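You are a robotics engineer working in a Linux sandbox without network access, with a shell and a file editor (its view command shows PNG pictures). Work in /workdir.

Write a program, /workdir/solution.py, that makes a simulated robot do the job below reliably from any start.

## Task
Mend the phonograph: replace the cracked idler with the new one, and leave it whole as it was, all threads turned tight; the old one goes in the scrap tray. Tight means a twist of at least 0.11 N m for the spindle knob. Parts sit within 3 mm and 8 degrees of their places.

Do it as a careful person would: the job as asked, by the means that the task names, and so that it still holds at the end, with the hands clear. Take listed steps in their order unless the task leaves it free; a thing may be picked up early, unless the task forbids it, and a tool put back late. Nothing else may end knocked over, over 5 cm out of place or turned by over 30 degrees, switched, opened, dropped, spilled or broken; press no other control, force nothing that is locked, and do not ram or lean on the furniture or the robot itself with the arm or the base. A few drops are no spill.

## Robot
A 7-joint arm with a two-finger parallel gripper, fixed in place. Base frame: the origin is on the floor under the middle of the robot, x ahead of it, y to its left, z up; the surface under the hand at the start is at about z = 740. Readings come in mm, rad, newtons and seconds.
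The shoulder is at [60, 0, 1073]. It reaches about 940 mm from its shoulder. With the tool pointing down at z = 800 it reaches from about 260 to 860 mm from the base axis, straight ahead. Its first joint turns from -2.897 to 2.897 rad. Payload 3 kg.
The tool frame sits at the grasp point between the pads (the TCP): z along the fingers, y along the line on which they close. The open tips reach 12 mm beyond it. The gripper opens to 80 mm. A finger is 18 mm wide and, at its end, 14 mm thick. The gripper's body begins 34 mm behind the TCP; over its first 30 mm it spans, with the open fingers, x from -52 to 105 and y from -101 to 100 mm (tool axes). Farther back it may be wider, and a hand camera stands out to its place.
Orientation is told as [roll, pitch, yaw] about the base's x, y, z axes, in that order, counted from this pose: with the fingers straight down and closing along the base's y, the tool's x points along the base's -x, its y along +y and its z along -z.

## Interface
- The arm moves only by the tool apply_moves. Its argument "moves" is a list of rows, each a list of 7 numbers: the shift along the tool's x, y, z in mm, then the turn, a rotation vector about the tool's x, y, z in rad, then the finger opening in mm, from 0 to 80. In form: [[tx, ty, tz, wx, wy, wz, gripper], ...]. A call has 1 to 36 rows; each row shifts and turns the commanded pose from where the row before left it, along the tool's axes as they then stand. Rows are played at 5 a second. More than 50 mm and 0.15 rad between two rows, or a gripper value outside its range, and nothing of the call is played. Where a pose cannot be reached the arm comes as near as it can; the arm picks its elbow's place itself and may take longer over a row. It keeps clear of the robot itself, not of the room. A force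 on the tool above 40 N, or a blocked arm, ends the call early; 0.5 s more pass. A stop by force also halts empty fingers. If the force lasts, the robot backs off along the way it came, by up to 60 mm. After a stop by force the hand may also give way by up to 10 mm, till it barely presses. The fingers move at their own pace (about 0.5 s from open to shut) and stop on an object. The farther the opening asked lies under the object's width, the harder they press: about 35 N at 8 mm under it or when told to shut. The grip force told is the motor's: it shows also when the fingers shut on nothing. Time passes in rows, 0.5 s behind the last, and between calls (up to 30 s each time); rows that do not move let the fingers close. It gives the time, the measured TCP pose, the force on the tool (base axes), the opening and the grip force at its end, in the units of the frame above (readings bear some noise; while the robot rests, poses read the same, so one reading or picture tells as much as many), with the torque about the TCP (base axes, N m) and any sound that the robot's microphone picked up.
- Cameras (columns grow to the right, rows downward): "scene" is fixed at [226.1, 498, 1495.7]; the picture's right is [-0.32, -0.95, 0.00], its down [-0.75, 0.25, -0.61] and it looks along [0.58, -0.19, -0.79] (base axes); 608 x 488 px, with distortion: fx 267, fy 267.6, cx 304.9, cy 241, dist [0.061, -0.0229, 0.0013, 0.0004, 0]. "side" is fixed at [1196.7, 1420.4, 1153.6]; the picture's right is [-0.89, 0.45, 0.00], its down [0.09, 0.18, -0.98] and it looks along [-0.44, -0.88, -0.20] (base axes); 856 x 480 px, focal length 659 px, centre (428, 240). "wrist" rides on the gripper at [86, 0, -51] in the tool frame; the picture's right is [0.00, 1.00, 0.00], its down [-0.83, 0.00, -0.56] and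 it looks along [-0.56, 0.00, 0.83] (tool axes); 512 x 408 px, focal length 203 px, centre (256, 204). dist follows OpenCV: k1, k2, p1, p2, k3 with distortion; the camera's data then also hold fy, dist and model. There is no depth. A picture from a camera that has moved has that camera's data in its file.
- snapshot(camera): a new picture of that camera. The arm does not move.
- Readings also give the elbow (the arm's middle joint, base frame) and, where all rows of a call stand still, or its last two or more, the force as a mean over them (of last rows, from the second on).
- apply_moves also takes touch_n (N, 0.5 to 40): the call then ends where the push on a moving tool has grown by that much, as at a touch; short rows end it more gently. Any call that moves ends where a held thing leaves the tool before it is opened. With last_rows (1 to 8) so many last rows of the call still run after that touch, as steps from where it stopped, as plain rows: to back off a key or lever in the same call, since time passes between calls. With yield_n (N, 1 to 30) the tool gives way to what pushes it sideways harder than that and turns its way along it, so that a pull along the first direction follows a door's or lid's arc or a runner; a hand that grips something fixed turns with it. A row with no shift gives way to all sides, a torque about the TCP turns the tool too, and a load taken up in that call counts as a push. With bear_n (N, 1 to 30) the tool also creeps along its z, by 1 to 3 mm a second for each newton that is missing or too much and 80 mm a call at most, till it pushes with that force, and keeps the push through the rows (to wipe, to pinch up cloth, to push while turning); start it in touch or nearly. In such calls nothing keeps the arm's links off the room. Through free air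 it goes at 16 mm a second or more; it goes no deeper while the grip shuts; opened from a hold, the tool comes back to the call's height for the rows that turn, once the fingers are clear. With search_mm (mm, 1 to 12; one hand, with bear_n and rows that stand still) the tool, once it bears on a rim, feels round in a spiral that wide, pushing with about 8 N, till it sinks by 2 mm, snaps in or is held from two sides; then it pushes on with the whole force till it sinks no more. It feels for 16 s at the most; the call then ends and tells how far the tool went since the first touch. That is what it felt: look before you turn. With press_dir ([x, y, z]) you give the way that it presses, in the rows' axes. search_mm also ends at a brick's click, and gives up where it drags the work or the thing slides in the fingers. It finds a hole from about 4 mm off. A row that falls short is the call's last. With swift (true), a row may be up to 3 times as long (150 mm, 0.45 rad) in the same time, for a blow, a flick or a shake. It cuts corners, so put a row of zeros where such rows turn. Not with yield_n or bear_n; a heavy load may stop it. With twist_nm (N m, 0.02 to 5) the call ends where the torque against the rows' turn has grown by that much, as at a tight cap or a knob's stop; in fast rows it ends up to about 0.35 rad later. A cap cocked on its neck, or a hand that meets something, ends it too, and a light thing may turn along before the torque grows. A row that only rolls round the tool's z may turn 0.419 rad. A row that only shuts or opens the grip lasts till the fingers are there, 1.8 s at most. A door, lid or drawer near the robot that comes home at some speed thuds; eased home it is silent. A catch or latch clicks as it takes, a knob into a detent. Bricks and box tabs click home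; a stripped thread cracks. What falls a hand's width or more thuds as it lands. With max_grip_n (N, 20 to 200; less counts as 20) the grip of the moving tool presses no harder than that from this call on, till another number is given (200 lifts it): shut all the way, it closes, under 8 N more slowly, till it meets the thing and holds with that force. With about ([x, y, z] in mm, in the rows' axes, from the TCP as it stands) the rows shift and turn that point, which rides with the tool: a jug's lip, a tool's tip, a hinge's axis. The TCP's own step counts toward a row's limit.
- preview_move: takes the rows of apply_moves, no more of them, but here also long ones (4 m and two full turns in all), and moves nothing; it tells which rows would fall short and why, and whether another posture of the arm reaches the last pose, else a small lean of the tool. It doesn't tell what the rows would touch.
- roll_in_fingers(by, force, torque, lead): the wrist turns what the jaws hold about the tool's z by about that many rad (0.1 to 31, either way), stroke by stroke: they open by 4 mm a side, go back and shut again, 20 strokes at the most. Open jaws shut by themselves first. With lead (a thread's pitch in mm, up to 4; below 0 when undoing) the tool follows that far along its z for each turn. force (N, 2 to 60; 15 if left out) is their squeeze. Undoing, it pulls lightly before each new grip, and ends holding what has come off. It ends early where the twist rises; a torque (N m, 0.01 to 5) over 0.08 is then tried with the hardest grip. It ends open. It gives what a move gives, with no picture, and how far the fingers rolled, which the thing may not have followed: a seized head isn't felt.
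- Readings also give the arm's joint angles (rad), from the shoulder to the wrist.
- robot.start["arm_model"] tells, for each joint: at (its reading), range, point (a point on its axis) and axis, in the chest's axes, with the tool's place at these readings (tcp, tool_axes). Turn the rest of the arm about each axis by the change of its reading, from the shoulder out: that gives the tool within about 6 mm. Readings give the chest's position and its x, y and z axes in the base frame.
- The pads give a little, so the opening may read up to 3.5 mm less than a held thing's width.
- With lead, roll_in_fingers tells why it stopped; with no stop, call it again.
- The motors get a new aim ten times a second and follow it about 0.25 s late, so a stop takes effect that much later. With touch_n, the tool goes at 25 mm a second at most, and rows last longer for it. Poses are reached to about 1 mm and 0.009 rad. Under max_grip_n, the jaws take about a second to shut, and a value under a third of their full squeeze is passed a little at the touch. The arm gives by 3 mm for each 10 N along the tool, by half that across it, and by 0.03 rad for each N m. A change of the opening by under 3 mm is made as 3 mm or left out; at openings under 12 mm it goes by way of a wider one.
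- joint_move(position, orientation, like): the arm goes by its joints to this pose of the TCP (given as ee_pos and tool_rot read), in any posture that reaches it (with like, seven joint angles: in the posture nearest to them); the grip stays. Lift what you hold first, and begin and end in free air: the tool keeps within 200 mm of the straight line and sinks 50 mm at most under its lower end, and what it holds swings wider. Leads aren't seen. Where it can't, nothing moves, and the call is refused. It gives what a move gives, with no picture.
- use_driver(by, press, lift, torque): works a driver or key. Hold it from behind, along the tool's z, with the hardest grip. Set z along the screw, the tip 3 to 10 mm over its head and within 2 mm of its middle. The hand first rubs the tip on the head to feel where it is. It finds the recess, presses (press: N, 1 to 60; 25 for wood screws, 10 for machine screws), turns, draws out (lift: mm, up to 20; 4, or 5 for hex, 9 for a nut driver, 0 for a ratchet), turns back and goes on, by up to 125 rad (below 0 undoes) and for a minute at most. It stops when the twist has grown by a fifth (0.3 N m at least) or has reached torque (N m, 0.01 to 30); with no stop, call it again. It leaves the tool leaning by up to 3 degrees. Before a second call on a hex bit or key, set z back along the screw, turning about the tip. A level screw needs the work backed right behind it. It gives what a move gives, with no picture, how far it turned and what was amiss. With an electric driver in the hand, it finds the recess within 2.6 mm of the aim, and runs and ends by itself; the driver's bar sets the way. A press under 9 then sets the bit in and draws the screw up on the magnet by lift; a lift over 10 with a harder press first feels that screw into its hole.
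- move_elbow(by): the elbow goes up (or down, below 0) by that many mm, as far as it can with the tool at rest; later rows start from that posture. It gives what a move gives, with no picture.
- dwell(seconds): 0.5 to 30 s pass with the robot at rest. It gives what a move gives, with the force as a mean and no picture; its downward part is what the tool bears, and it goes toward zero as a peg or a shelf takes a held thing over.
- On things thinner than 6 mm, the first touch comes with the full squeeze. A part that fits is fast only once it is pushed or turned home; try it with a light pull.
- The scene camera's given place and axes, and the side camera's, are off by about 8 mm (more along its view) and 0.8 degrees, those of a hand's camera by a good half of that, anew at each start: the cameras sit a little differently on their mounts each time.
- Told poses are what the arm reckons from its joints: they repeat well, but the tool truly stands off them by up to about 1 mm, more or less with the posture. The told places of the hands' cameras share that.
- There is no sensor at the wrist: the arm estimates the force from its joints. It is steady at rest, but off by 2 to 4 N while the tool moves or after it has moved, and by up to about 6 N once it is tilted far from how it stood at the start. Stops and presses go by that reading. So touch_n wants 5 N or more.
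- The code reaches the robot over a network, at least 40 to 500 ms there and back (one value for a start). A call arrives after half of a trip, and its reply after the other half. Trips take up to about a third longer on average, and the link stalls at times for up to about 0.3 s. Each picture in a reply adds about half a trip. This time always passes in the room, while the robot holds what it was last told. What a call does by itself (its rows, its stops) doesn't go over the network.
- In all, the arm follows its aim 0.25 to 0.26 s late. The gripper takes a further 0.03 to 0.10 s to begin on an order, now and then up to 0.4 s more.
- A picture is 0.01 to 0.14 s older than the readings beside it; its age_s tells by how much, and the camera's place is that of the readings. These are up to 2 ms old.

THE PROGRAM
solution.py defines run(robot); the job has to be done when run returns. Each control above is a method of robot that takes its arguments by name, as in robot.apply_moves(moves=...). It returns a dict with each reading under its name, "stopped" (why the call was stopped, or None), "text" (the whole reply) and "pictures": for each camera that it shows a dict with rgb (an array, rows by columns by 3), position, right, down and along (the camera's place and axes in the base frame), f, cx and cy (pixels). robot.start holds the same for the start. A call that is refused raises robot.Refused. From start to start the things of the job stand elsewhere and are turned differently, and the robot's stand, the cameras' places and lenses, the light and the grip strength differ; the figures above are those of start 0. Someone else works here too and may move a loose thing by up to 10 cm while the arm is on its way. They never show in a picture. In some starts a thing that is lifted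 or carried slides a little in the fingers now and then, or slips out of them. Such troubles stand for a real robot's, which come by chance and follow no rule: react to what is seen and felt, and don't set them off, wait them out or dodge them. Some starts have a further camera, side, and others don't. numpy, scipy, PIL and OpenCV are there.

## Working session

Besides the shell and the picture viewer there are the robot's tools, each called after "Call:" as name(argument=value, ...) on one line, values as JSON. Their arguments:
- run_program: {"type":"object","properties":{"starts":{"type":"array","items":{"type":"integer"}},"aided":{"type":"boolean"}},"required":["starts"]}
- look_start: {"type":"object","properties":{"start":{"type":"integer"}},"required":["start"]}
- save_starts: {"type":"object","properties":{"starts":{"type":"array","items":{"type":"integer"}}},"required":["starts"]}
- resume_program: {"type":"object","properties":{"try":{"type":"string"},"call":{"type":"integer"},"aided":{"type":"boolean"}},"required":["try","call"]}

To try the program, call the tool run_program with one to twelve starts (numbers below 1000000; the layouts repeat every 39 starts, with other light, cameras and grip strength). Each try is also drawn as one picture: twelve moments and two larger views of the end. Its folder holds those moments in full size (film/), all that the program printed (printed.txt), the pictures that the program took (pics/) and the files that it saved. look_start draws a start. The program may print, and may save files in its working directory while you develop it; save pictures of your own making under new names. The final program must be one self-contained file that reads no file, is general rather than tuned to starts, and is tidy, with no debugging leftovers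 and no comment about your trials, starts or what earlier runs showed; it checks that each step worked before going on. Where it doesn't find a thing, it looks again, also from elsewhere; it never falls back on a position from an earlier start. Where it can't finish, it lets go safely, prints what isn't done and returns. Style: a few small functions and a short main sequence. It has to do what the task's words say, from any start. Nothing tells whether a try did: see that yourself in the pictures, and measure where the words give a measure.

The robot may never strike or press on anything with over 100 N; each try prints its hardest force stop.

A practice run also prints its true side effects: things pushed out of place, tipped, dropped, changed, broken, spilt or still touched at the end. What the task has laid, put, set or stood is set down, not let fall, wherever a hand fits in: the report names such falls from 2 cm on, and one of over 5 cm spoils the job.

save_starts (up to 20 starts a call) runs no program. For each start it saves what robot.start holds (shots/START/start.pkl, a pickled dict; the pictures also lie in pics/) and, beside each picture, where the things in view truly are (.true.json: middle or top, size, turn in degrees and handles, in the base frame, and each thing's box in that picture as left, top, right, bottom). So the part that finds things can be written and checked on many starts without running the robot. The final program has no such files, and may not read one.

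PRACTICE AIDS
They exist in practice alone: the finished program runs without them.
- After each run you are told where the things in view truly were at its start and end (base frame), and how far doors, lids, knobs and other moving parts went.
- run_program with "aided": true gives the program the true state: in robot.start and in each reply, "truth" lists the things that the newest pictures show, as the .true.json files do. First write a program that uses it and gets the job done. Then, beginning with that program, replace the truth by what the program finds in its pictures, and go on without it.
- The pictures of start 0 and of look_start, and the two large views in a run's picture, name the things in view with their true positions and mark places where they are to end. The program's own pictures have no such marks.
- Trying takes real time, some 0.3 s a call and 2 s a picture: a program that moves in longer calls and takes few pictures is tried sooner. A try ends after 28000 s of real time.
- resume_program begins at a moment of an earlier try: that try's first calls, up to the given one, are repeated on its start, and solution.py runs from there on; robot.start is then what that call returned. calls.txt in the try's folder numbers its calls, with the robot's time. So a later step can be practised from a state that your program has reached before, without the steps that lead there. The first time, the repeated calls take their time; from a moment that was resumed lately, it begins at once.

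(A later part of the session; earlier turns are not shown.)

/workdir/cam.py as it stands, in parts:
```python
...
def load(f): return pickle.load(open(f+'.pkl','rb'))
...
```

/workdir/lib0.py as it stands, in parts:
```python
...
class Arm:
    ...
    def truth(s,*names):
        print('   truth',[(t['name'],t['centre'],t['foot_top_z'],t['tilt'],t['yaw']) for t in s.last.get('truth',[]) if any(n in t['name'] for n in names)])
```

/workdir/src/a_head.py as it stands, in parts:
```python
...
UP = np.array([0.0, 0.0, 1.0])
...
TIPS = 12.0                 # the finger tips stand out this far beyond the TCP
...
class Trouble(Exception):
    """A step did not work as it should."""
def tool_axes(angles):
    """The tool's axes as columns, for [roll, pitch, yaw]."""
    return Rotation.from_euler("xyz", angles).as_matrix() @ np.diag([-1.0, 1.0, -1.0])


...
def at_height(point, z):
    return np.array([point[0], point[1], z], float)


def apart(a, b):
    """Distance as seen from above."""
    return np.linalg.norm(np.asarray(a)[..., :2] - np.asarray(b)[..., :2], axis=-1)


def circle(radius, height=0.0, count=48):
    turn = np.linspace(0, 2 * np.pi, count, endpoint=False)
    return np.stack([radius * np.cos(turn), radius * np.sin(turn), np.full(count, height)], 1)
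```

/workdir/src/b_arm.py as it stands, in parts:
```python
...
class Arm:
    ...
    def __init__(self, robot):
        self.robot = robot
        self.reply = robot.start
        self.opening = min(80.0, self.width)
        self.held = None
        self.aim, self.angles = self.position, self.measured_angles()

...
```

Call:
run_program(starts=[3,9,17,20,24,32], aided=true)

```text
start 3: the program ran to its end; ended at 36 s after 36 calls; force stops 0; side effects: none; picture: runs/017_start3/film.png
truly, at the start (base frame, mm): phonograph case middle [731.0, 182.0, 797.0], turned 94.0 degrees; new idler middle [767.0, 385.0, 753.0], turned 90.0 degrees; phonograph platter middle [729.0, 141.0, 814.0], turned 94.0 degrees; spindle knob middle [729.0, 141.0, 844.0], turned 94.0 degrees; scrap tray top [697.0, 505.0, 753.0], turned 90.0 degrees; phonograph leaflet middle [472.0, 175.0, 873.0], turned 90.0 degrees
truly, at the end (base frame, mm): phonograph case middle [731.0, 182.0, 797.0], turned 94.0 degrees; new idler middle [690.0, 496.0, 757.0], turned 91.0 degrees; phonograph platter middle [729.0, 141.0, 814.0], turned 94.0 degrees; spindle knob middle [729.0, 141.0, 844.0], turned 94.0 degrees; scrap tray top [697.0, 505.0, 753.0], turned 90.0 degrees; scrap tray middle [697.0, 505.0, 761.0], turned 90.0 degrees; project board middle [737.0, 175.0, 744.0], turned 90.0 degrees; phonograph leaflet middle [472.0, 175.0, 873.0], turned 90.0 degrees
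 Mz 0.02 w 0.0 19.5 q [-0.01, 1.89] el 1275 
13 feel {'touch_n': 6.0} t 12.3 p [728.9, 140.5, 864.9] r [-0.002, 0.004, -1.695] F [0.3, -1.4, 1.7] Mz -0.04 w 0.0 18.9 q [-0.01, 1.89] el 1272 ['stopped in row 4: TOUCH']
14 move  t 13.6 p [729.3, 141.0, 889.7] r [0.002, 0.002, -1.693] F [-0.1, -0.7, 0.2] Mz -0.05 w 59.7 0.1 q [-0.02, 1.89] el 1283 
15 roll  t 16.8 p [729.0, 140.2, 890.4] r [0.0, 0.0, -2.93] F [-1.0, -1.2, 1.2] Mz 0.12 w 59.7 0.1 q [0.84, -2.75] el 1246 
16 <lambda> snapshot
17 move  t 18.3 p [751.7, 287.3, 899.9] r [0.0, -0.004, -2.642] F [1.9, -1.6, -0.3] Mz 0.14 w 59.7 0.1 q [0.83, -2.92] el 1192 
18 raise_elbow {'by': 100} t 19.9 p [751.9, 287.2, 899.7] r [-0.002, -0.002, -2.642] F [-1.3, -0.3, -2.2] Mz 0.11 w 59.7 0.2 q [0.23, -3.15] el 1225 ['out of reach, approached as far as the arm can: row 1']
19 <lambda> snapshot
20 move  t 21.2 p [765.3, 383.8, 880.3] r [-0.002, 0.202, -2.499] F [-1.0, -1.0, 0.3] Mz 0.12 w 59.7 0.1 q [0.28, -3.19] el 1187 
21 move  t 22.2 p [765.8, 384.1, 810.6] r [0.004, 0.201, -2.489] F [1.3, 0.2, 0.4] Mz -0.02 w 59.7 0.0 q [0.26, -3.18] el 1149 
22 <lambda> snapshot
23 move  t 23.2 p [765.1, 383.4, 777.6] r [0.0, 0.201, -2.494] F [0.6, -1.4, 0.5] Mz 0.17 w 59.7 0.1 q [0.26, -3.18] el 1128 
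24 <lambda> snapshot
25 feel {'touch_n': 6.0} t 24.8 p [765.7, 384.2, 767.1] r [0.001, 0.201, -2.493] F [0.0, -0.4, 1.4] Mz 0.1 w 59.4 0.1 q [0.26, -3.18] el 1119 ['stopped in row 3: TOUCH']
26 grip/stay  t 26.3 p [765.5, 383.3, 767.2] r [0.001, 0.202, -2.493] F [0.63, -0.96, 0.73] Mz 0.01 w 42.3 26.8 q [0.26, -3.18] el 1120 
27 <lambda> snapshot
28 rise/move  t 28.0 p [765.2, 383.1, 874.9] r [0.001, 0.201, -2.493] F [1.1, -0.9, -2.0] Mz 0.11 w 42.3 26.8 q [0.3, -3.18] el 1185 
29 <lambda> snapshot
30 move  t 29.9 p [689.4, 495.4, 875.5] r [0.003, 0.154, -2.479] F [-1.0, -1.8, -0.8] Mz 0.08 w 42.3 27.0 q [0.3, -3.0] el 1178 
31 <lambda> snapshot
32 move  t 31.4 p [689.6, 495.0, 790.2] r [0.003, 0.154, -2.479] F [0.0, -1.2, 0.0] Mz 0.14 w 42.3 27.0 q [0.29, -2.99] el 1129 
33 feel {'touch_n': 6.0} t 33.3 p [688.9, 495.3, 771.1] r [0.001, 0.154, -2.479] F [-1.0, -4.3, 2.1] Mz 0.02 w 42.3 27.0 q [0.28, -2.99] el 1117 ['stopped in row 7: TOUCH']
34 grip/stay  t 34.3 p [688.8, 495.4, 770.9] r [0.001, 0.154, -2.479] F [-0.67, -3.4, 0.84] Mz -0.01 w 52.5 0.0 q [0.28, -2.99] el 1117 
35 rise/move  t 35.4 p [688.8, 494.9, 829.9] r [0.001, 0.154, -2.479] F [0.1, -1.8, 0.4] Mz 0.0 w 52.5 0.0 q [0.31, -2.99] el 1154 
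36 <lambda> snapshot

start 9: the program ran to its end; ended at 41 s after 29 calls; force stops 0; side effects: none; picture: runs/017_start9/film.png
truly, at the start (base frame, mm): phonograph case middle [622.0, 291.0, 797.0], turned 84.0 degrees; new idler middle [667.0, 485.0, 753.0], turned 90.0 degrees; phonograph platter middle [613.0, 252.0, 814.0], turned 84.0 degrees; spindle knob middle [613.0, 252.0, 844.0], turned 84.0 degrees; scrap tray top [597.0, 605.0, 753.0], turned 90.0 degrees; phonograph leaflet middle [372.0, 275.0, 873.0], turned 90.0 degrees; scrap tray middle [597.0, 605.0, 761.0], turned 90.0 degrees
truly, at the end (base frame, mm): phonograph case middle [622.0, 291.0, 797.0], turned 84.0 degrees; new idler middle [659.0, 482.0, 753.0], turned 95.0 degrees; phonograph platter middle [613.0, 252.0, 814.0], turned 84.0 degrees; spindle knob middle [613.0, 252.0, 844.0], turned 84.0 degrees; scrap tray top [597.0, 605.0, 753.0], turned 90.0 degrees; scrap tray middle [597.0, 605.0, 761.0], turned 90.0 degrees; project board middle [637.0, 275.0, 744.0], turned 90.0 degrees; phonograph leaflet middle [372.0, 275.0, 873.0], turned 90.0 degrees
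3, 0.6, -2.5] Mz -0.05 w 80.1 0.1 q [-0.26, -0.66] el 1353 
5 <lambda> snapshot
6 move  t 10.5 p [612.9, 251.9, 881.7] r [-0.004, 0.0, 1.43] F [-1.3, 1.6, -0.9] Mz -0.04 w 80.1 0.0 q [-0.17, -1.07] el 1325 
7 <lambda> snapshot
8 roll  t 12.9 p [613.4, 251.2, 882.3] r [0.002, -0.004, -0.03] F [-1.0, -0.4, -1.0] Mz -0.08 w 80.1 0.1 q [-0.43, 0.27] el 1320 
9 <lambda> snapshot
10 roll  t 15.2 p [613.7, 252.1, 882.2] r [0.004, 0.005, -1.478] F [-0.7, 0.2, -1.7] Mz -0.05 w 80.1 0.0 q [-0.68, 1.59] el 1310 
11 <lambda> snapshot
12 move  t 17.4 p [613.4, 251.2, 869.8] r [0.002, 0.003, -1.471] F [-0.2, 0.3, -1.7] Mz 0.1 w 0.0 26.2 q [-0.66, 1.57] el 1305 
13 feel {'touch_n': 6.0} t 19.1 p [613.3, 251.5, 865.4] r [0.002, 0.003, -1.471] F [1.1, 0.1, -0.9] Mz 0.04 w 0.0 26.6 q [-0.65, 1.57] el 1303 ['stopped in row 3: TOUCH']
14 move  t 20.6 p [613.2, 251.4, 889.8] r [0.0, 0.003, -1.471] F [-1.9, 0.5, -1.5] Mz 0.04 w 59.8 0.1 q [-0.68, 1.59] el 1313 
15 roll  t 24.1 p [613.8, 251.9, 889.8] r [0.002, 0.004, -2.707] F [-0.1, -0.1, -1.4] Mz -0.03 w 59.8 0.0 q [0.2, -3.07] el 1328 
16 <lambda> snapshot
17 move  t 26.6 p [645.0, 392.7, 899.8] r [0.002, 0.003, -2.468] F [-0.8, -0.9, -3.3] Mz -0.02 w 59.8 0.0 q [0.24, -3.12] el 1269 
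18 raise_elbow {'by': 100} t 27.8 p [645.1, 392.3, 899.9] r [0.002, 0.005, -2.47] F [-0.9, -0.9, -3.4] Mz -0.02 w 59.8 0.1 q [0.24, -3.12] el 1269 ['out of reach, approached as far as the arm can: row 1']
19 <lambda> snapshot
20 move  t 29.9 p [666.9, 485.8, 879.9] r [-0.002, 0.0, -2.318] F [-0.8, 0.5, -2.3] Mz 0.09 w 59.8 0.1 q [0.26, -3.19] el 1178 
21 move  t 31.2 p [667.2, 484.7, 809.8] r [-0.002, 0.002, -2.318] F [-1.0, 0.1, 0.8] Mz 0.04 w 59.8 0.2 q [0.26, -3.19] el 1142 
22 <lambda> snapshot
23 move  t 33.0 p [667.1, 484.5, 778.1] r [-0.002, 0.002, -2.318] F [-0.2, 0.2, -1.3] Mz -0.02 w 59.8 0.1 q [0.25, -3.19] el 1122 
24 <lambda> snapshot
25 feel {'touch_n': 6.0} t 35.3 p [667.4, 484.8, 762.6] r [0.0, 0.002, -2.318] F [-1.3, 2.2, 0.4] Mz 0.15 w 59.8 0.1 q [0.25, -3.19] el 1111 
26 grip/stay  t 37.1 p [667.4, 484.7, 762.3] r [-0.002, 0.002, -2.318] F [-1.22, 2.19, 0.51] Mz 0.16 w 42.1 33.9 q [0.25, -3.19] el 1111 
27 <lambda> snapshot
28 rise/move  t 39.9 p [666.4, 485.3, 875.3] r [0.002, 0.0, -2.318] F [-0.9, -0.3, -2.2] Mz 0.07 w 0.0 24.5 q [0.24, -3.2] el 1178 ['heard: thud', 'stopped in row 5: the held thing left the tool; the commanded pose is now the measured one']
TROUBLE the idler slipped out of the fingers
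29 <lambda> snapshot

start 17: the program ran to its end; ended at 43 s after 29 calls; force stops 0; side effects: none; picture: runs/017_start17/film.png
truly, at the start (base frame, mm): phonograph case middle [708.0, 245.0, 797.0], turned 95.0 degrees; new idler middle [717.0, 435.0, 753.0], turned 90.0 degrees; phonograph platter middle [707.0, 204.0, 814.0], turned 95.0 degrees; spindle knob middle [706.0, 204.0, 844.0], turned 95.0 degrees; scrap tray top [647.0, 555.0, 753.0], turned 90.0 degrees; phonograph leaflet middle [420.0, 186.0, 873.0], turned 90.0 degrees
truly, at the end (base frame, mm): phonograph case middle [708.0, 244.0, 797.0], turned 95.0 degrees; new idler middle [717.0, 435.0, 753.0], turned 90.0 degrees; phonograph platter middle [707.0, 204.0, 814.0], turned 95.0 degrees; spindle knob middle [706.0, 204.0, 844.0], turned 95.0 degrees; scrap tray top [647.0, 555.0, 753.0], turned 90.0 degrees; scrap tray middle [647.0, 555.0, 761.0], turned 90.0 degrees; project board middle [687.0, 225.0, 744.0], turned 90.0 degrees; phonograph leaflet middle [420.0, 186.0, 873.0], turned 90.0 degrees
 [-0.47, 0.23] el 1381 
3 <lambda> snapshot
4 move  t 7.6 p [707.8, 203.5, 974.6] r [0.003, 0.007, 0.908] F [0.0, 2.0, 1.5] Mz 0.21 w 80.1 0.1 q [-0.36, -0.72] el 1309 
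5 <lambda> snapshot
6 move  t 9.9 p [707.4, 203.5, 881.5] r [-0.005, -0.002, 1.306] F [1.5, 0.0, -0.7] Mz 0.22 w 80.1 0.1 q [-0.28, -1.13] el 1281 
7 <lambda> snapshot
8 roll  t 12.5 p [707.1, 204.3, 881.7] r [0.003, -0.005, -0.152] F [0.5, 1.0, -0.4] Mz 0.2 w 80.1 0.1 q [-0.53, 0.2] el 1271 
9 <lambda> snapshot
10 roll  t 15.0 p [706.5, 203.8, 881.5] r [0.004, 0.003, -1.604] F [-2.1, 1.0, -0.8] Mz 0.17 w 80.1 0.1 q [-0.77, 1.54] el 1253 
11 <lambda> snapshot
12 move  t 17.4 p [706.8, 203.8, 870.1] r [0.003, 0.004, -1.595] F [0.2, 0.1, -0.2] Mz 0.23 w 0.0 24.3 q [-0.75, 1.53] el 1249 
13 feel {'touch_n': 6.0} t 19.4 p [706.7, 203.8, 865.6] r [0.003, 0.004, -1.595] F [-0.6, 1.0, 0.6] Mz 0.23 w 0.0 24.2 q [-0.74, 1.52] el 1247 ['stopped in row 5: TOUCH']
14 move  t 20.5 p [706.5, 204.4, 889.9] r [0.001, 0.004, -1.595] F [0.7, 1.0, -1.9] Mz -0.11 w 60.0 0.1 q [-0.77, 1.54] el 1258 
15 roll  t 24.1 p [706.4, 204.7, 889.2] r [0.002, -0.002, -2.831] F [-0.5, 0.6, -1.8] Mz 0.24 w 60.0 0.1 q [0.14, -3.08] el 1286 
16 <lambda> snapshot
17 move  t 27.5 p [713.7, 341.5, 899.7] r [0.002, 0.0, -2.558] F [0.8, 0.8, -1.3] Mz 0.02 w 60.0 0.1 q [0.19, -3.16] el 1239 
18 raise_elbow {'by': 100} t 28.8 p [713.6, 341.7, 899.6] r [0.002, 0.0, -2.558] F [0.8, 0.8, -1.4] Mz 0.01 w 60.0 0.1 q [0.19, -3.16] el 1239 ['out of reach, approached as far as the arm can: row 1']
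19 <lambda> snapshot
20 move  t 31.2 p [717.4, 434.4, 880.4] r [0.002, 0.1, -2.409] F [0.3, 1.2, -1.1] Mz 0.1 w 60.0 0.2 q [0.23, -3.2] el 1190 
21 move  t 32.8 p [717.0, 433.7, 810.3] r [0.0, 0.1, -2.411] F [0.5, -0.4, -0.1] Mz 0.07 w 60.0 0.1 q [0.23, -3.2] el 1153 
22 <lambda> snapshot
23 move  t 34.6 p [716.8, 435.4, 778.4] r [0.0, 0.102, -2.409] F [-0.2, 2.4, 1.0] Mz 0.18 w 59.4 0.0 q [0.18, -3.21] el 1132 
24 <lambda> snapshot
25 feel {'touch_n': 6.0} t 36.8 p [717.2, 435.3, 778.6] r [0.003, 0.102, -2.407] F [-1.0, 2.7, 1.9] Mz 0.04 w 59.7 0.1 q [0.19, -3.21] el 1132 ['stopped in row 3: TOUCH']
26 grip/stay  t 38.5 p [716.7, 434.6, 777.9] r [0.0, 0.096, -2.405] F [1.1, 2.46, 0.66] Mz 0.26 w 0.0 22.4 q [0.19, -3.21] el 1132 
27 <lambda> snapshot
28 rise/move  t 41.8 p [715.9, 435.5, 873.1] r [-0.002, 0.098, -2.41] F [0.4, -0.4, -1.6] Mz 0.18 w 0.0 22.1 q [0.22, -3.21] el 1186 
TROUBLE the idler slipped out of the fingers
29 <lambda> snapshot

start 20: the program ran to its end; ended at 42 s after 36 calls; force stops 0; side effects: none; picture: runs/017_start20/film.png
truly, at the start (base frame, mm): phonograph case middle [816.0, 68.0, 797.0], turned 90.0 degrees; new idler middle [817.0, 285.0, 753.0], turned 90.0 degrees; phonograph platter middle [811.0, 28.0, 814.0], turned 90.0 degrees; spindle knob middle [811.0, 28.0, 844.0], turned 90.0 degrees; scrap tray top [747.0, 405.0, 753.0], turned 90.0 degrees; phonograph leaflet middle [522.0, 75.0, 873.0], turned 90.0 degrees
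truly, at the end (base frame, mm): phonograph case middle [816.0, 68.0, 797.0], turned 90.0 degrees; new idler middle [739.0, 394.0, 757.0], turned 98.0 degrees; phonograph platter middle [811.0, 28.0, 814.0], turned 90.0 degrees; spindle knob middle [811.0, 28.0, 844.0], turned 90.0 degrees; scrap tray top [747.0, 405.0, 753.0], turned 90.0 degrees; scrap tray middle [747.0, 405.0, 761.0], turned 90.0 degrees; project board middle [787.0, 75.0, 744.0], turned 90.0 degrees; phonograph leaflet middle [522.0, 75.0, 873.0], turned 90.0 degrees
02, -0.004, -1.86] F [-0.3, 1.4, 0.7] Mz 0.04 w 0.0 28.1 q [-0.57, 1.66] el 1195 
13 feel {'touch_n': 6.0} t 15.6 p [811.4, 27.2, 864.7] r [-0.002, -0.004, -1.859] F [0.9, 0.6, 0.9] Mz 0.06 w 0.0 27.5 q [-0.57, 1.66] el 1191 ['stopped in row 4: TOUCH']
14 move  t 17.0 p [811.7, 28.0, 890.0] r [0.002, 0.0, -1.861] F [1.8, 0.3, -1.3] Mz 0.02 w 60.3 0.1 q [-0.58, 1.66] el 1203 
15 roll  t 20.4 p [811.7, 27.6, 889.6] r [0.004, 0.002, -3.093] F [0.5, 0.2, -0.6] Mz 0.07 w 60.3 0.0 q [0.29, -3.03] el 1217 
16 <lambda> snapshot
17 move  t 22.2 p [815.6, 181.2, 899.8] r [0.003, 0.002, -2.782] F [1.8, -0.6, -1.5] Mz 0.13 w 60.3 0.0 q [0.33, -3.14] el 1184 
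18 raise_elbow {'by': 100} t 23.3 p [815.3, 181.7, 900.0] r [0.002, 0.002, -2.784] F [2.0, 1.1, -2.2] Mz 0.02 w 60.3 0.1 q [0.33, -3.14] el 1186 ['out of reach, approached as far as the arm can: row 1']
19 <lambda> snapshot
20 move  t 25.0 p [815.6, 284.0, 880.3] r [0.0, 0.197, -2.632] F [0.9, 0.9, 0.2] Mz 0.08 w 60.3 0.0 q [0.38, -3.15] el 1178 
21 move  t 26.1 p [815.8, 284.5, 810.3] r [-0.002, 0.2, -2.632] F [0.9, -0.9, -2.4] Mz 0.21 w 60.3 0.0 q [0.36, -3.14] el 1140 
22 <lambda> snapshot
23 move  t 27.6 p [815.7, 284.0, 777.8] r [-0.002, 0.2, -2.632] F [0.6, -0.6, -1.1] Mz 0.12 w 60.3 0.0 q [0.35, -3.15] el 1117 
24 <lambda> snapshot
25 feel {'touch_n': 6.0} t 29.3 p [815.8, 284.4, 764.4] r [-0.002, 0.2, -2.632] F [1.2, -1.0, -0.6] Mz 0.1 w 60.3 0.0 q [0.34, -3.15] el 1108 
26 grip/stay  t 30.9 p [815.8, 284.1, 764.2] r [-0.002, 0.2, -2.632] F [1.39, -1.16, -0.61] Mz 0.1 w 42.8 43.1 q [0.34, -3.15] el 1108 
27 <lambda> snapshot
28 rise/move  t 33.1 p [815.7, 283.6, 875.2] r [-0.002, 0.2, -2.632] F [0.7, -0.5, -3.3] Mz 0.19 w 42.8 42.5 q [0.39, -3.14] el 1176 
29 <lambda> snapshot
30 move  t 35.4 p [739.0, 394.8, 874.7] r [0.005, 0.056, -2.614] F [0.0, -0.5, -1.6] Mz 0.15 w 42.8 42.4 q [0.39, -2.98] el 1174 
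31 <lambda> snapshot
32 move  t 37.4 p [738.7, 395.1, 790.4] r [0.005, 0.057, -2.613] F [0.8, 0.8, -1.4] Mz 0.16 w 42.3 41.5 q [0.37, -2.98] el 1128 
33 feel {'touch_n': 6.0} t 39.3 p [738.9, 395.1, 771.3] r [0.005, 0.056, -2.613] F [0.1, -1.1, 1.2] Mz 0.07 w 42.3 41.4 q [0.36, -2.98] el 1115 ['stopped in row 6: TOUCH']
34 grip/stay  t 40.2 p [738.9, 395.1, 771.3] r [0.005, 0.056, -2.613] F [0.11, -0.83, 0.95] Mz 0.08 w 52.2 0.1 q [0.36, -2.98] el 1115 
35 rise/move  t 41.4 p [738.5, 394.9, 829.3] r [-0.003, 0.052, -2.613] F [0.6, 0.6, -2.3] Mz 0.14 w 52.2 0.0 q [0.39, -2.98] el 1152 
36 <lambda> snapshot

start 24: the program ran to its end; ended at 43 s after 36 calls; force stops 0; side effects: none; picture: runs/017_start24/film.png
truly, at the start (base frame, mm): phonograph case middle [664.0, 235.0, 797.0], turned 93.0 degrees; new idler middle [667.0, 435.0, 753.0], turned 90.0 degrees; phonograph platter middle [660.0, 195.0, 814.0], turned 93.0 degrees; spindle knob middle [660.0, 195.0, 844.0], turned 93.0 degrees; scrap tray top [597.0, 555.0, 753.0], turned 90.0 degrees; phonograph leaflet middle [372.0, 225.0, 873.0], turned 90.0 degrees; project board middle [637.0, 225.0, 744.0], turned 90.0 degrees; red t-shirt middle [414.0, -36.0, 626.0], its own corners (two of the hem, then the upper outer ends) [[482.0, -34.0, 597.0], [423.0, -38.0, 596.0], [381.0, 62.0, 596.0], [468.0, -111.0, 596.0]], the middle of its top edge [313.0, -26.0, 597.0], 20% lying open
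truly, at the end (base frame, mm): phonograph case middle [664.0, 235.0, 797.0], turned 93.0 degrees; new idler middle [588.0, 545.0, 757.0], turned 92.0 degrees; phonograph platter middle [660.0, 195.0, 814.0], turned 93.0 degrees; spindle knob middle [660.0, 195.0, 844.0], turned 93.0 degrees; scrap tray top [596.0, 555.0, 753.0], turned 90.0 degrees; scrap tray middle [596.0, 555.0, 761.0], turned 90.0 degrees; project board middle [637.0, 225.0, 744.0], turned 90.0 degrees; phonograph leaflet middle [372.0, 225.0, 873.0], turned 90.0 degrees
.585] F [-0.2, -1.4, -0.3] Mz -0.01 w 0.0 23.9 q [-0.27, 1.77] el 1306 
13 feel {'touch_n': 6.0} t 14.5 p [660.1, 195.4, 864.2] r [0.0, 0.0, -1.585] F [-0.3, -1.5, 0.0] Mz 0.06 w 0.0 23.3 q [-0.26, 1.77] el 1304 ['stopped in row 4: TOUCH']
14 move  t 15.9 p [659.8, 195.1, 890.1] r [-0.002, 0.0, -1.585] F [0.4, 0.2, -0.5] Mz 0.07 w 59.9 0.0 q [-0.27, 1.78] el 1314 
15 roll  t 19.3 p [660.0, 194.7, 889.7] r [0.003, 0.0, -2.822] F [1.2, -0.3, -1.0] Mz 0.07 w 59.9 0.1 q [0.61, -2.87] el 1303 
16 <lambda> snapshot
17 move  t 21.2 p [664.3, 338.5, 899.3] r [0.005, -0.005, -2.527] F [0.6, 0.0, -1.8] Mz 0.26 w 59.9 0.1 q [0.65, -2.96] el 1260 
18 raise_elbow {'by': 100} t 22.7 p [664.2, 339.0, 899.6] r [0.002, -0.004, -2.519] F [-0.1, -1.0, -0.5] Mz 0.0 w 59.9 0.2 q [0.32, -3.11] el 1276 ['out of reach, approached as far as the arm can: row 1']
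19 <lambda> snapshot
20 move  t 24.4 p [667.4, 435.4, 879.9] r [0.005, 0.002, -2.37] F [-0.5, -1.4, 0.4] Mz 0.02 w 59.9 0.1 q [0.34, -3.14] el 1216 
21 move  t 25.6 p [667.4, 435.2, 810.0] r [0.002, 0.0, -2.37] F [0.2, -0.7, -0.5] Mz 0.16 w 59.9 0.1 q [0.3, -3.14] el 1182 
22 <lambda> snapshot
23 move  t 27.1 p [666.3, 435.1, 778.3] r [0.002, -0.002, -2.372] F [-0.2, 0.1, -0.3] Mz 0.08 w 59.9 0.0 q [0.29, -3.14] el 1165 
24 <lambda> snapshot
25 feel {'touch_n': 6.0} t 29.1 p [667.2, 434.8, 762.6] r [0.002, 0.0, -2.372] F [1.2, -1.5, 1.6] Mz 0.15 w 59.9 0.1 q [0.28, -3.14] el 1154 
26 grip/stay  t 30.8 p [667.2, 434.7, 762.6] r [0.002, 0.0, -2.372] F [1.02, -1.57, 1.48] Mz 0.15 w 42.2 30.0 q [0.28, -3.14] el 1154 
27 <lambda> snapshot
28 rise/move  t 33.0 p [666.5, 434.7, 874.7] r [0.002, -0.002, -2.37] F [-0.5, -1.3, -1.4] Mz 0.19 w 42.2 30.4 q [0.34, -3.14] el 1215 
29 <lambda> snapshot
30 move  t 35.3 p [589.8, 544.6, 874.6] r [-0.003, 0.002, -2.342] F [1.5, -0.9, -0.6] Mz 0.06 w 42.2 30.0 q [0.37, -2.99] el 1199 
31 <lambda> snapshot
32 move  t 37.2 p [588.6, 545.5, 791.1] r [-0.003, 0.003, -2.342] F [-0.2, -0.2, -1.1] Mz 0.02 w 42.2 29.7 q [0.31, -2.99] el 1156 
33 feel {'touch_n': 6.0} t 39.5 p [588.8, 545.5, 766.3] r [-0.003, 0.002, -2.342] F [0.2, -0.1, 1.7] Mz 0.18 w 42.2 29.9 q [0.31, -2.99] el 1138 ['stopped in row 7: TOUCH']
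34 grip/stay  t 40.7 p [588.9, 545.7, 766.7] r [-0.003, 0.002, -2.344] F [1.24, -0.14, 1.12] Mz 0.15 w 52.2 0.0 q [0.31, -2.99] el 1138 
35 rise/move  t 42.0 p [588.9, 545.0, 829.3] r [-0.004, 0.002, -2.342] F [0.9, -0.2, -0.2] Mz 0.11 w 52.2 0.1 q [0.34, -2.99] el 1177 
36 <lambda> snapshot

start 32: the program ran to its end; ended at 39 s after 35 calls; force stops 0; side effects: none; picture: runs/017_start32/film.png
truly, at the start (base frame, mm): phonograph case middle [604.0, 128.0, 797.0], turned 92.0 degrees; new idler middle [667.0, 335.0, 753.0], turned 90.0 degrees; phonograph platter middle [600.0, 87.0, 814.0], turned 92.0 degrees; spindle knob middle [600.0, 87.0, 844.0], turned 92.0 degrees; scrap tray top [597.0, 455.0, 753.0], turned 90.0 degrees; phonograph leaflet middle [372.0, 125.0, 873.0], turned 90.0 degrees
truly, at the end (base frame, mm): phonograph case middle [604.0, 128.0, 797.0], turned 92.0 degrees; new idler middle [589.0, 446.0, 757.0], turned 92.0 degrees; phonograph platter middle [600.0, 87.0, 814.0], turned 92.0 degrees; spindle knob middle [600.0, 87.0, 844.0], turned 92.0 degrees; scrap tray top [597.0, 455.0, 753.0], turned 90.0 degrees; scrap tray middle [597.0, 455.0, 761.0], turned 90.0 degrees; project board middle [637.0, 125.0, 744.0], turned 90.0 degrees; phonograph leaflet middle [372.0, 125.0, 873.0], turned 90.0 degrees
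4] F [0.1, -1.2, -0.1] Mz -0.17 w 0.0 23.2 q [-0.4, 1.74] el 1346 
12 feel {'touch_n': 6.0} t 14.1 p [600.5, 87.3, 864.5] r [-0.003, 0.005, -1.744] F [-0.4, -2.7, 0.9] Mz -0.11 w 0.0 23.0 q [-0.39, 1.73] el 1343 ['stopped in row 4: TOUCH']
13 move  t 15.0 p [600.3, 87.3, 890.0] r [-0.002, -0.002, -1.742] F [0.3, 0.5, -0.8] Mz -0.1 w 60.2 0.1 q [-0.42, 1.77] el 1353 
14 roll  t 18.2 p [600.3, 87.7, 890.0] r [0.0, 0.002, -2.974] F [1.0, -1.2, -0.4] Mz -0.15 w 60.2 0.1 q [0.28, -3.06] el 1355 
15 <lambda> snapshot
16 move  t 20.0 p [640.2, 235.7, 900.1] r [0.007, 0.002, -2.635] F [-0.1, -0.7, 0.3] Mz -0.03 w 60.2 0.0 q [0.37, -3.1] el 1318 
17 raise_elbow {'by': 100} t 21.0 p [640.1, 236.1, 900.2] r [0.005, 0.003, -2.637] F [-0.5, -1.3, 0.7] Mz -0.01 w 60.2 0.0 q [0.37, -3.1] el 1320 ['out of reach, approached as far as the arm can: row 1']
18 <lambda> snapshot
19 move  t 22.5 p [667.5, 334.1, 880.6] r [0.0, 0.002, -2.49] F [1.0, -0.9, -0.9] Mz -0.11 w 60.2 0.0 q [0.39, -3.11] el 1265 
20 move  t 23.6 p [667.4, 335.2, 810.7] r [-0.002, 0.005, -2.489] F [0.7, -1.6, -0.3] Mz -0.11 w 60.2 0.1 q [0.34, -3.09] el 1232 
21 <lambda> snapshot
22 move  t 24.7 p [666.5, 335.6, 778.1] r [-0.002, 0.004, -2.491] F [0.4, -1.8, 0.4] Mz 0.14 w 60.2 0.1 q [0.32, -3.08] el 1214 
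23 <lambda> snapshot
24 feel {'touch_n': 6.0} t 26.5 p [666.5, 335.3, 762.7] r [-0.002, 0.004, -2.489] F [-0.4, -0.1, 0.0] Mz 0.11 w 60.2 0.0 q [0.32, -3.08] el 1204 
25 grip/stay  t 28.1 p [666.4, 335.2, 762.7] r [-0.002, 0.004, -2.489] F [-0.51, -0.02, -0.15] Mz 0.1 w 42.8 29.1 q [0.32, -3.08] el 1204 
26 <lambda> snapshot
27 rise/move  t 30.0 p [666.6, 334.8, 874.3] r [0.004, -0.006, -2.491] F [0.9, 0.2, -1.1] Mz -0.08 w 42.8 29.0 q [0.39, -3.1] el 1261 
28 <lambda> snapshot
29 move  t 32.2 p [589.0, 445.0, 874.7] r [0.0, 0.0, -2.445] F [1.6, -1.2, -1.6] Mz -0.02 w 42.8 28.6 q [0.41, -2.94] el 1263 
30 <lambda> snapshot
31 move  t 33.9 p [588.6, 445.4, 791.1] r [-0.002, 0.002, -2.443] F [0.9, 0.1, 0.4] Mz -0.14 w 42.8 28.8 q [0.36, -2.91] el 1221 
32 feel {'touch_n': 6.0} t 36.0 p [588.3, 445.5, 766.8] r [-0.002, 0.0, -2.443] F [0.0, -1.9, 1.2] Mz 0.01 w 42.8 29.1 q [0.35, -2.91] el 1206 ['stopped in row 7: TOUCH']
33 grip/stay  t 37.1 p [588.7, 445.6, 766.6] r [-0.002, 0.0, -2.443] F [1.05, -0.64, 0.46] Mz 0.01 w 51.8 0.1 q [0.35, -2.91] el 1206 
34 rise/move  t 38.2 p [588.6, 445.1, 829.7] r [-0.002, 0.0, -2.443] F [1.5, -0.6, -0.4] Mz -0.03 w 51.8 0.0 q [0.4, -2.92] el 1242 
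35 <lambda> snapshot
```

```bash
cd /workdir && cat > vm.py <<'EOF'
import sys,cv2,numpy as np,pickle
out=sys.argv[1]; cols=int(sys.argv[2]); sc=float(sys.argv[3]); fs=sys.argv[4:]
ims=[]
for f in fs:
    i=pickle.load(open(f,'rb'))['pic']['rgb'][:,:,::-1].copy()
    i=cv2.resize(i,None,fx=sc,fy=sc,interpolation=cv2.INTER_CUBIC if sc>1 else cv2.INTER_AREA)
    cv2.putText(i,f.split('start')[-1][:-4],(4,i.shape[0]-8),0,.5,(255,0,255),2); ims.append(i)
while len(ims)%cols: ims.append(ims[0]*0)
cv2.imwrite(out,np.vstack([np.hstack(ims[i:i+cols]) for i in range(0,len(ims),cols)]))
EOF
ls runs/017_start*/v*.pkl | xargs -n 12 | sed 's/runs.017_//g' | cut -c1-250; python3 vm.py /tmp/m1.png 4 0.8 $(for s in 3 9 17 20 24 32; do ls runs/017_start$s/v*.pkl | sed -n '1p;3p;7p;8p'; done)
```

```text
start17/v003.pkl start17/v005.pkl start17/v007.pkl start17/v009.pkl start17/v011.pkl start17/v016.pkl start17/v019.pkl start17/v022.pkl start17/v024.pkl start17/v027.pkl start17/v029.pkl start20/v003.pkl
start20/v005.pkl start20/v007.pkl start20/v009.pkl start20/v011.pkl start20/v016.pkl start20/v019.pkl start20/v022.pkl start20/v024.pkl start20/v027.pkl start20/v029.pkl start20/v031.pkl start20/v036.pkl
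start24/v003.pkl start24/v005.pkl start24/v007.pkl start24/v009.pkl start24/v011.pkl start24/v016.pkl start24/v019.pkl start24/v022.pkl start24/v024.pkl start24/v027.pkl start24/v029.pkl start24/v031.pkl
start24/v036.pkl start3/v003.pkl start3/v005.pkl start3/v007.pkl start3/v009.pkl start3/v011.pkl start3/v016.pkl start3/v019.pkl start3/v022.pkl start3/v024.pkl start3/v027.pkl start3/v029.pkl
start3/v031.pkl start3/v036.pkl start32/v002.pkl start32/v004.pkl start32/v006.pkl start32/v008.pkl start32/v010.pkl start32/v015.pkl start32/v018.pkl start32/v021.pkl start32/v023.pkl start32/v026.pkl
start32/v028.pkl start32/v030.pkl start32/v035.pkl start9/v003.pkl start9/v005.pkl start9/v007.pkl start9/v009.pkl start9/v011.pkl start9/v016.pkl start9/v019.pkl start9/v022.pkl start9/v024.pkl
start9/v027.pkl start9/v029.pkl
```

View /tmp/m1.png

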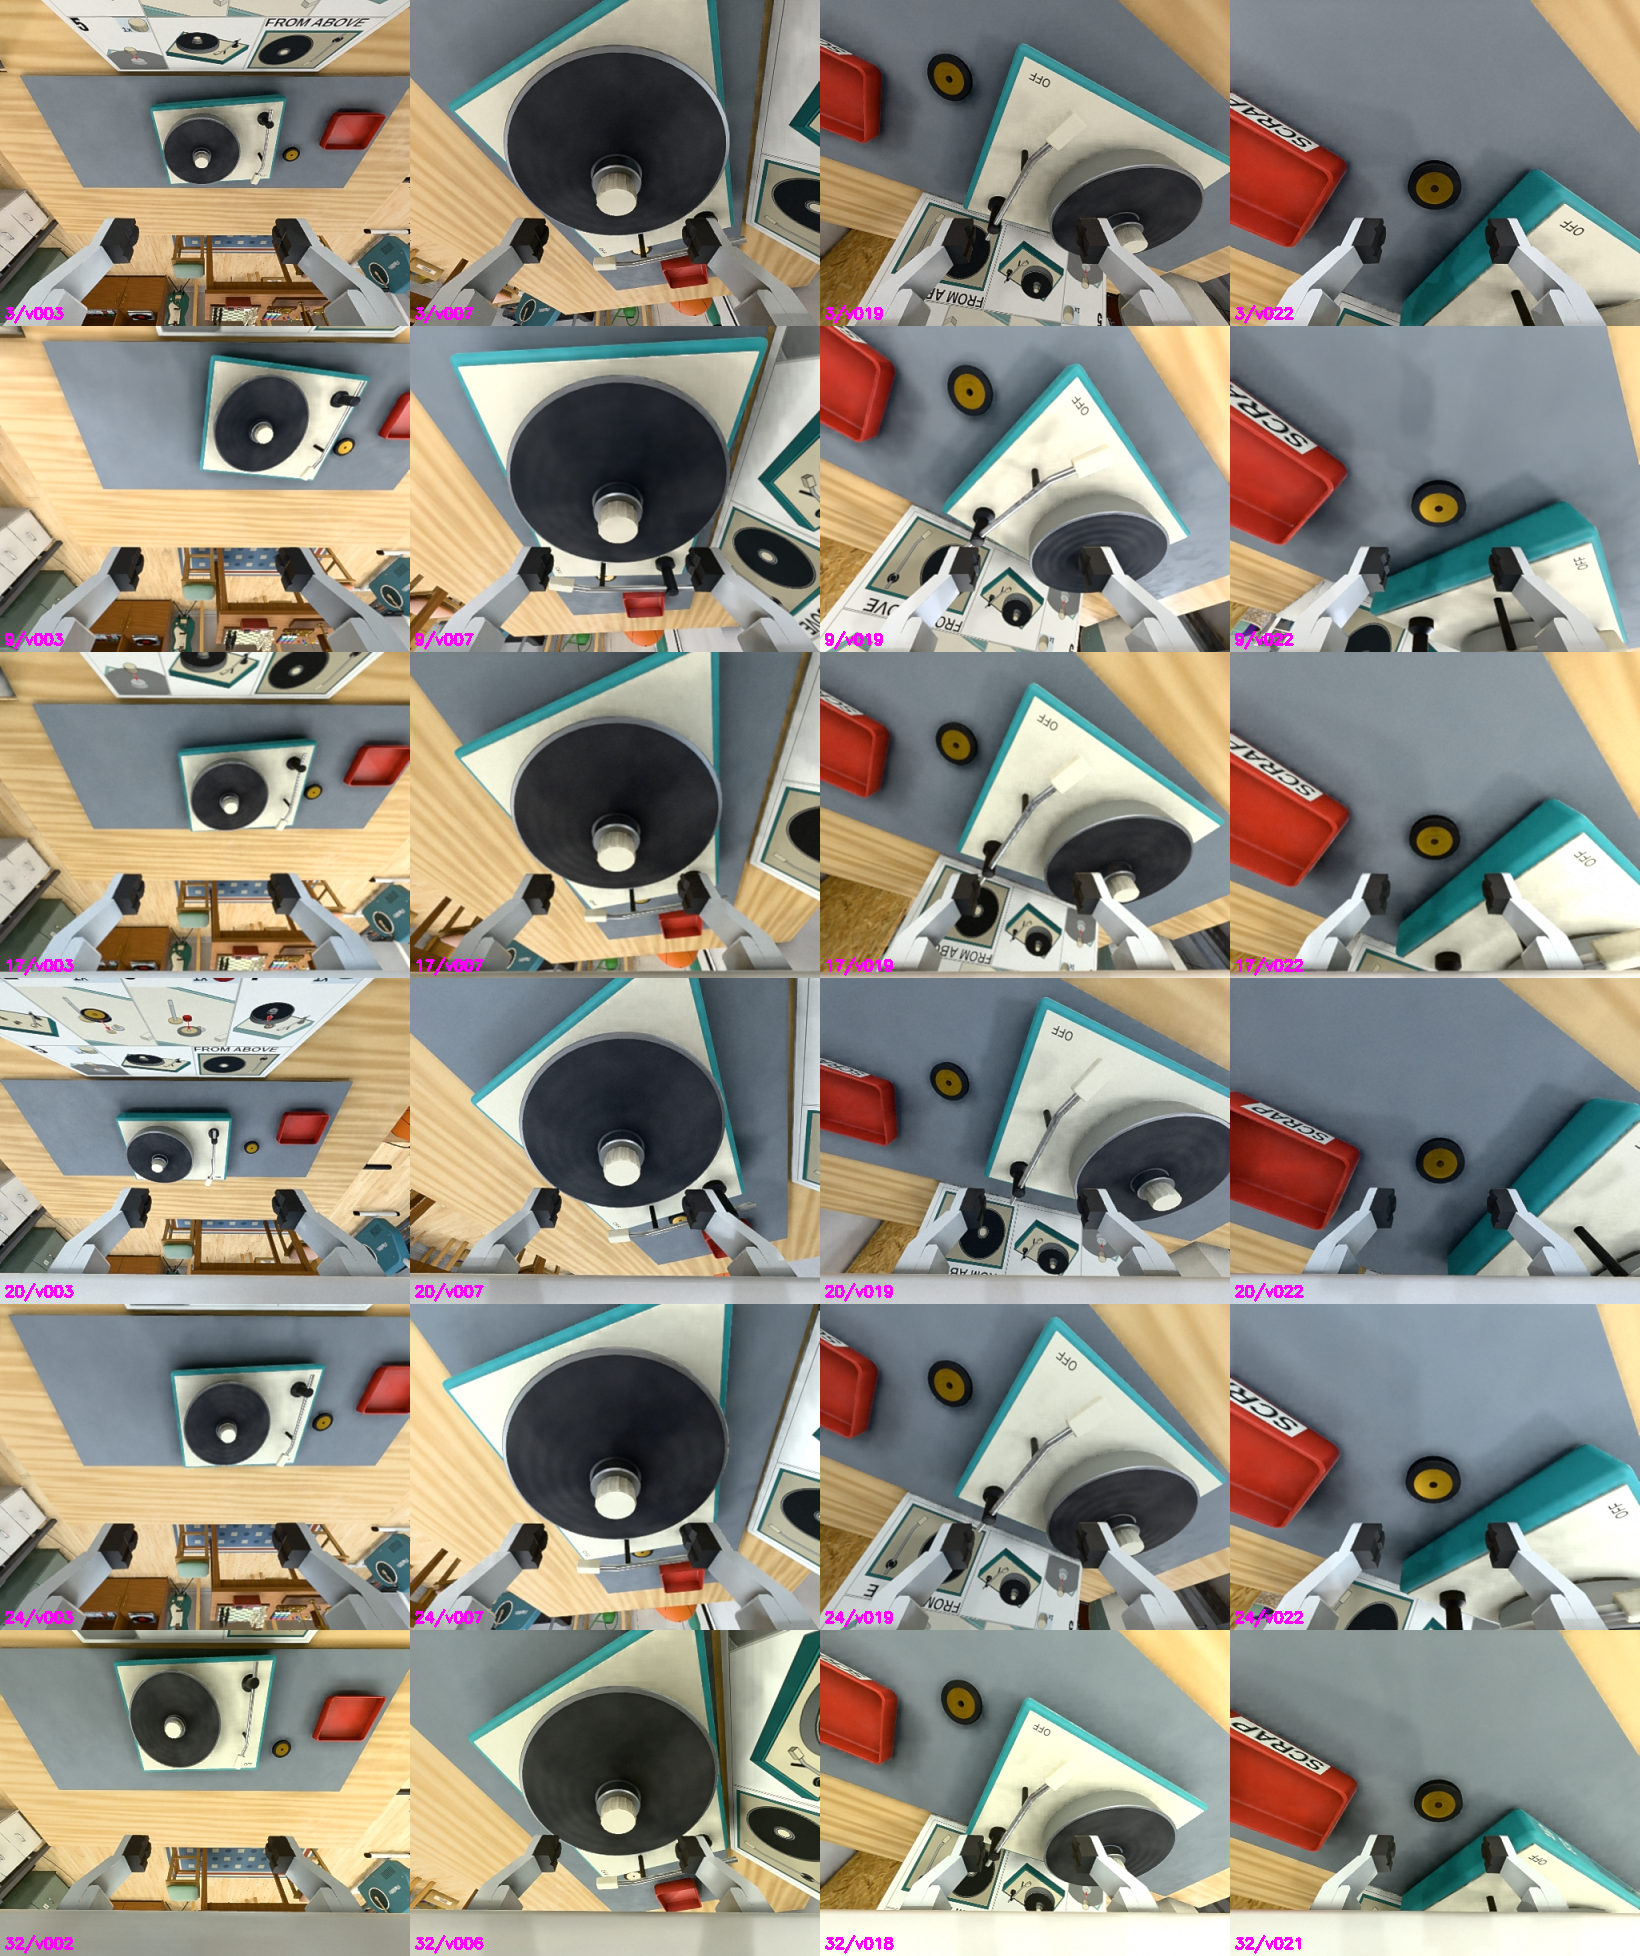

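```bash
cd /workdir/src && cat > c_parts.py <<'EOF'
# ---------------------------------------------------------------- the parts

@dataclass(frozen=True)
class Rim:
    """A round edge of a part, across which a colour cue changes by about `contrast` (inside minus outside)."""
    radius: float
    low: float
    high: float
    cue: str
    contrast: float
    margin: float = 3.0


@dataclass(frozen=True)
class Part:
    name: str
    rims: tuple             # the first one is used for measuring
    radius: float
    height: float
    width: float = 0.0      # what the grip reads on it
    hold: float = 1.5       # finger tips above its underside


KNOB = Part("spindle knob", (Rim(13.8, 0, 15.5, "light", 0.4, 4),), 14, 16, 27.0, 3.5)
PLATTER = Part("platter", (Rim(83.5, 30.5, 30.5, "light", -0.4, 6), Rim(19, 43, 43, "light", 0.5, 7)),
               87.5, 43, 37.6, 33.0)
CAP = Part("idler cap", (Rim(7.5, 0, 10.5, "red", 0.3),), 7.5, 10.5, 14.0)
OLD_IDLER = Part("cracked idler", (Rim(14.8, 9, 9, "light", -0.4), Rim(14.8, 9, 9, "warm", -0.05)), 22, 9, 42.3)
NEW_IDLER = Part("new idler", (Rim(14.9, 9, 9, "light", 0.6), Rim(14.9, 9, 9, "warm", 0.15),
                               Rim(22, 0, 9, "light", -0.3)), 22, 9, 42.3)
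POST_FOOT = Part("idler post", (Rim(7.5, 0, 4, "warm", 0.3, 2.5),), 7.5, 4)
SPINDLE_FOOT = Part("spindle", (Rim(12, 0, 4, "warm", 0.3),), 12, 4)


EOF
cat > d_view.py <<'EOF'
# ---------------------------------------------------------------- seeing

class View:
    """A picture of the hand camera. `mount` corrects the camera's told place and axes."""

    def __init__(self, picture, tcp, axes, opening, mount):
        self.picture, self.tcp, self.axes, self.opening = picture, tcp, axes, opening
        r, g, b = cv2.split(cv2.GaussianBlur(picture["rgb"].astype(np.float32), (0, 0), 0.7))
        self.cues = {"light": np.log((r + g) / 2 + 8), "red": (r - g) / (r + g + 20), "warm": (r - b) / (r + b + 20)}
        self.middle = np.array([picture["cx"], picture["cy"]]) - 0.5
        self.remount(mount)

    def remount(self, mount):
        told = Rotation.from_matrix(np.array([self.picture[k] for k in ("right", "down", "along")], float).T)
        self.eye = np.array(self.picture["position"]) + told.apply(mount[:3])
        self.frame = (told * Rotation.from_rotvec(mount[3:])).as_matrix()

    def pixels(self, points):
        local = (points - self.eye) @ self.frame
        return local[..., :2] / np.maximum(local[..., 2:], 1.0) * self.picture["f"] + self.middle

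    def on_plane(self, pixels, z):
        rays = np.insert((pixels - self.middle) / self.picture["f"], 2, 1.0, axis=-1) @ self.frame.T
        return self.eye + rays * ((z - self.eye[2]) / rays[..., 2])[..., None]

    def shows(self, points):
        """Which points lie in the picture and are not behind the fingers."""
        eye, local = (self.eye - self.tcp) @ self.axes, (points - self.tcp) @ self.axes
        share = (eye[0] - 12) / np.maximum(eye[0] - local[..., :1], 1e-6)
        _, y, z = np.moveaxis(eye + (local - eye) * share, -1, 0)
        hidden = (share[..., 0] < 1) & (z < TIPS + 4) & ((abs(y) > self.opening / 2 - 6) | (z < -15))
        size = np.array(self.picture["rgb"].shape[1::-1])
        return ~hidden & (abs(self.pixels(points) - size / 2) < size / 2 - 3).all(-1)

    def read(self, cue, points):
        """The cue at these points (rows by columns by 3); NaN where they are not seen."""
        values = cv2.remap(self.cues[cue], self.pixels(points).astype(np.float32), None, cv2.INTER_LINEAR)
        return np.where(self.shows(points), values, np.nan)

    def outline(self, rim, places, count):
        """Points on a rim's outline for each place, and the outward directions there."""
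        outward = circle(1.0, 0.0, count)
        facing = (self.eye - places) @ outward.T > rim.radius
        return places[:, None] + rim.radius * outward + np.where(facing, rim.low, rim.high)[..., None] * UP, outward

    def match(self, part, places):
        """How well the part's rims show at each place: 1 or more is a good match."""
        scores = np.full(len(places), np.inf)
        for rim in part.rims:
            alive = np.flatnonzero(scores > 0.2)
            for batch in np.array_split(alive, len(alive) // 8000 + 1) if len(alive) else []:
                points, outward = self.outline(rim, places[batch], 20)
                step = self.read(rim.cue, points - rim.margin * outward) - self.read(rim.cue, points + rim.margin * outward)
                step = np.sort(np.nan_to_num(step / rim.contrast), axis=1)
                scores[batch] = np.minimum(scores[batch], (step[:, 4] + step[:, 8]) / 2)
        return scores

    def edge(self, rim, place, reach):
        """The pixels where the rim's edge lies, within `reach` of where it is expected, and their heights."""
        points, outward = self.outline(rim, place[None], 90)
        across = np.linspace(-reach, reach, 41)
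        lines = points[0][:, None] + outward[:, None] * across[:, None]
        slope = -np.gradient(self.read(rim.cue, lines), across, axis=1) / rim.contrast
        slope = cv2.GaussianBlur(slope, (7, 1), 1.5)
        best = np.nan_to_num(slope).argmax(1)
        good = (best > 0) & (best < 40) & (slope.max(1) > 0.1)
        found = lines[np.arange(len(best)), best][good]
        return self.pixels(found), found[:, 2]

    def measure(self, part, place):
        """Fit the part's first rim near a place. None if it does not fit."""
        rim = part.rims[0]
        for reach in (rim.margin, 2.0):
            pixels, heights = self.edge(rim, place, reach)
            if len(pixels) < 30:
                return None
            points = self.on_plane(pixels, heights)
            fit = least_squares(lambda v: np.append(apart(points, v) - v[2], v[2] - rim.radius),
                                [*place[:2], rim.radius], loss="cauchy", f_scale=0.3)
            place = at_height(fit.x, place[2])
        return place if (abs(fit.fun) < 0.8).sum() > 25 and abs(fit.x[2] - rim.radius) < 1.2 + 0.02 * rim.radius else None

    def find(self, part, places):
        """The part's place, searched among these. None if it is not there."""
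        places = places[self.shows(places + part.rims[0].high * UP)]
        scores = self.match(part, places)
        return self.measure(part, places[scores.argmax()]) if len(places) and scores.max() > 0.6 else None


def grid(middle, reach, step):
    """Points in a level square round a middle, rows by columns by 3."""
    ticks = np.arange(-reach, reach + step / 2, step)
    return np.stack([*np.meshgrid(ticks, ticks), np.zeros((len(ticks),) * 2)], -1) + middle


def calibrate(views, platter):
    """Fit the camera's mount and the platter's place to the mat's edge, seen from several sides."""
    rim, values = PLATTER.rims[0], np.array([0, 0, 0, 0, 0, 0, *platter[:2], PLATTER.rims[0].radius])
    spread = np.array([4, 4, 4, 0.01, 0.01, 0.01])
    places = [view.find(PLATTER, grid(platter, 24, 2).reshape(-1, 3)) for view in views]
    views, places = [v for v, p in zip(views, places) if p is not None], [p for p in places if p is not None]
    if len(views) < 4:
        raise Trouble("the platter was not seen from enough sides")

    def misfit(values):
        for view in views:
            view.remount(values[:6])
        gaps = [apart(view.on_plane(*edge), values[6:8]) - values[8] for view, edge in zip(views, edges)]
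        return np.concatenate([*gaps, 0.5 * values[:6] / spread, 3 * (values[8:] - rim.radius)])

    for reach in (4.0, 2.5, 2.0):
        edges = [view.edge(rim, place, reach) for view, place in zip(views, places)]
        fit = least_squares(misfit, values, loss="soft_l1", f_scale=0.3, x_scale=[*spread, 1, 1, 1])
        values, places = fit.x, [at_height(fit.x[6:], platter[2])] * len(views)
    if np.median(abs(misfit(values))) > 0.6:
        raise Trouble("the pictures of the platter do not agree")
    return values[:6], places[0]


EOF
cd /workdir && cat > vt.py <<'EOF'
import glob,pickle,time,sys,numpy as np,cv2
exec(''.join(open('src/'+f).read() for f in ('a_head.py','b_arm.py','c_parts.py','d_view.py')))
np.set_printoptions(suppress=True,precision=2,linewidth=200)
def L(f,mount=np.zeros(6)):
    d=pickle.load(open(f,'rb')); v=View(d['pic'],np.array(d['ee']),tool_axes(d['rot']),d['w'],mount); v.truth={t['name']:t for t in d.get('truth') or []}; v.f=f; v.tag=d.get('tag'); return v
EOF
cat > t1.py <<'EOF'
exec(open('vt.py').read())
M={}
for s in (3,9,17,20,24,32):
    fs=sorted(glob.glob(f'runs/017_start{s}/v*.pkl')); V=[L(f) for f in fs]
    t=time.time(); p=V[0].find(PLATTER,grid([650,100,793],320,4).reshape(-1,3)); t1=time.time()-t
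    tr=np.array(V[0].truth['phonograph platter']['centre'])
    t=time.time(); m,c=calibrate(V[:5],p); t2=time.time()-t
    m2,c2=calibrate(V[:6],p)
    for v in V: v.remount(m)
    print(s,'coarse',(p-tr)[:2],round(t1,2),'cal',m[:3],np.degrees(m[3:]),(c-tr)[:2],round(t2,2),'| 6:',m2[:3],np.degrees(m2[3:]),(c2-tr)[:2])
    print('   per view',[ (lambda q: None if q is None else (q-c)[:2])(v.measure(PLATTER,c)) for v in V[:7]])
    o=[]
    for v in V[:1]+V[6:9]:
        ti=np.array(v.truth['new idler']['centre']); t=time.time(); G=grid(at_height(ti,749)+[13,7,0],130,2).reshape(-1,3); q=v.find(NEW_IDLER,G); o.append((None if q is None else (q-ti)[:2],round(v.match(NEW_IDLER,G).max(),2),round(time.time()-t,2)))
    print('   idler',o)
    M[s]=(m2,c2)
pickle.dump(M,open('mounts.pkl','wb'))
EOF
python3 t1.py
```

```text
Traceback (most recent call last):
  File "/workdir/t1.py", line 7, in <module>
    t=time.time(); m,c=calibrate(V[:5],p); t2=time.time()-t
                       ~~~~~~~~~^^^^^^^^^
  File "<string>", line 304, in calibrate
Trouble: the platter was not seen from enough sides
```

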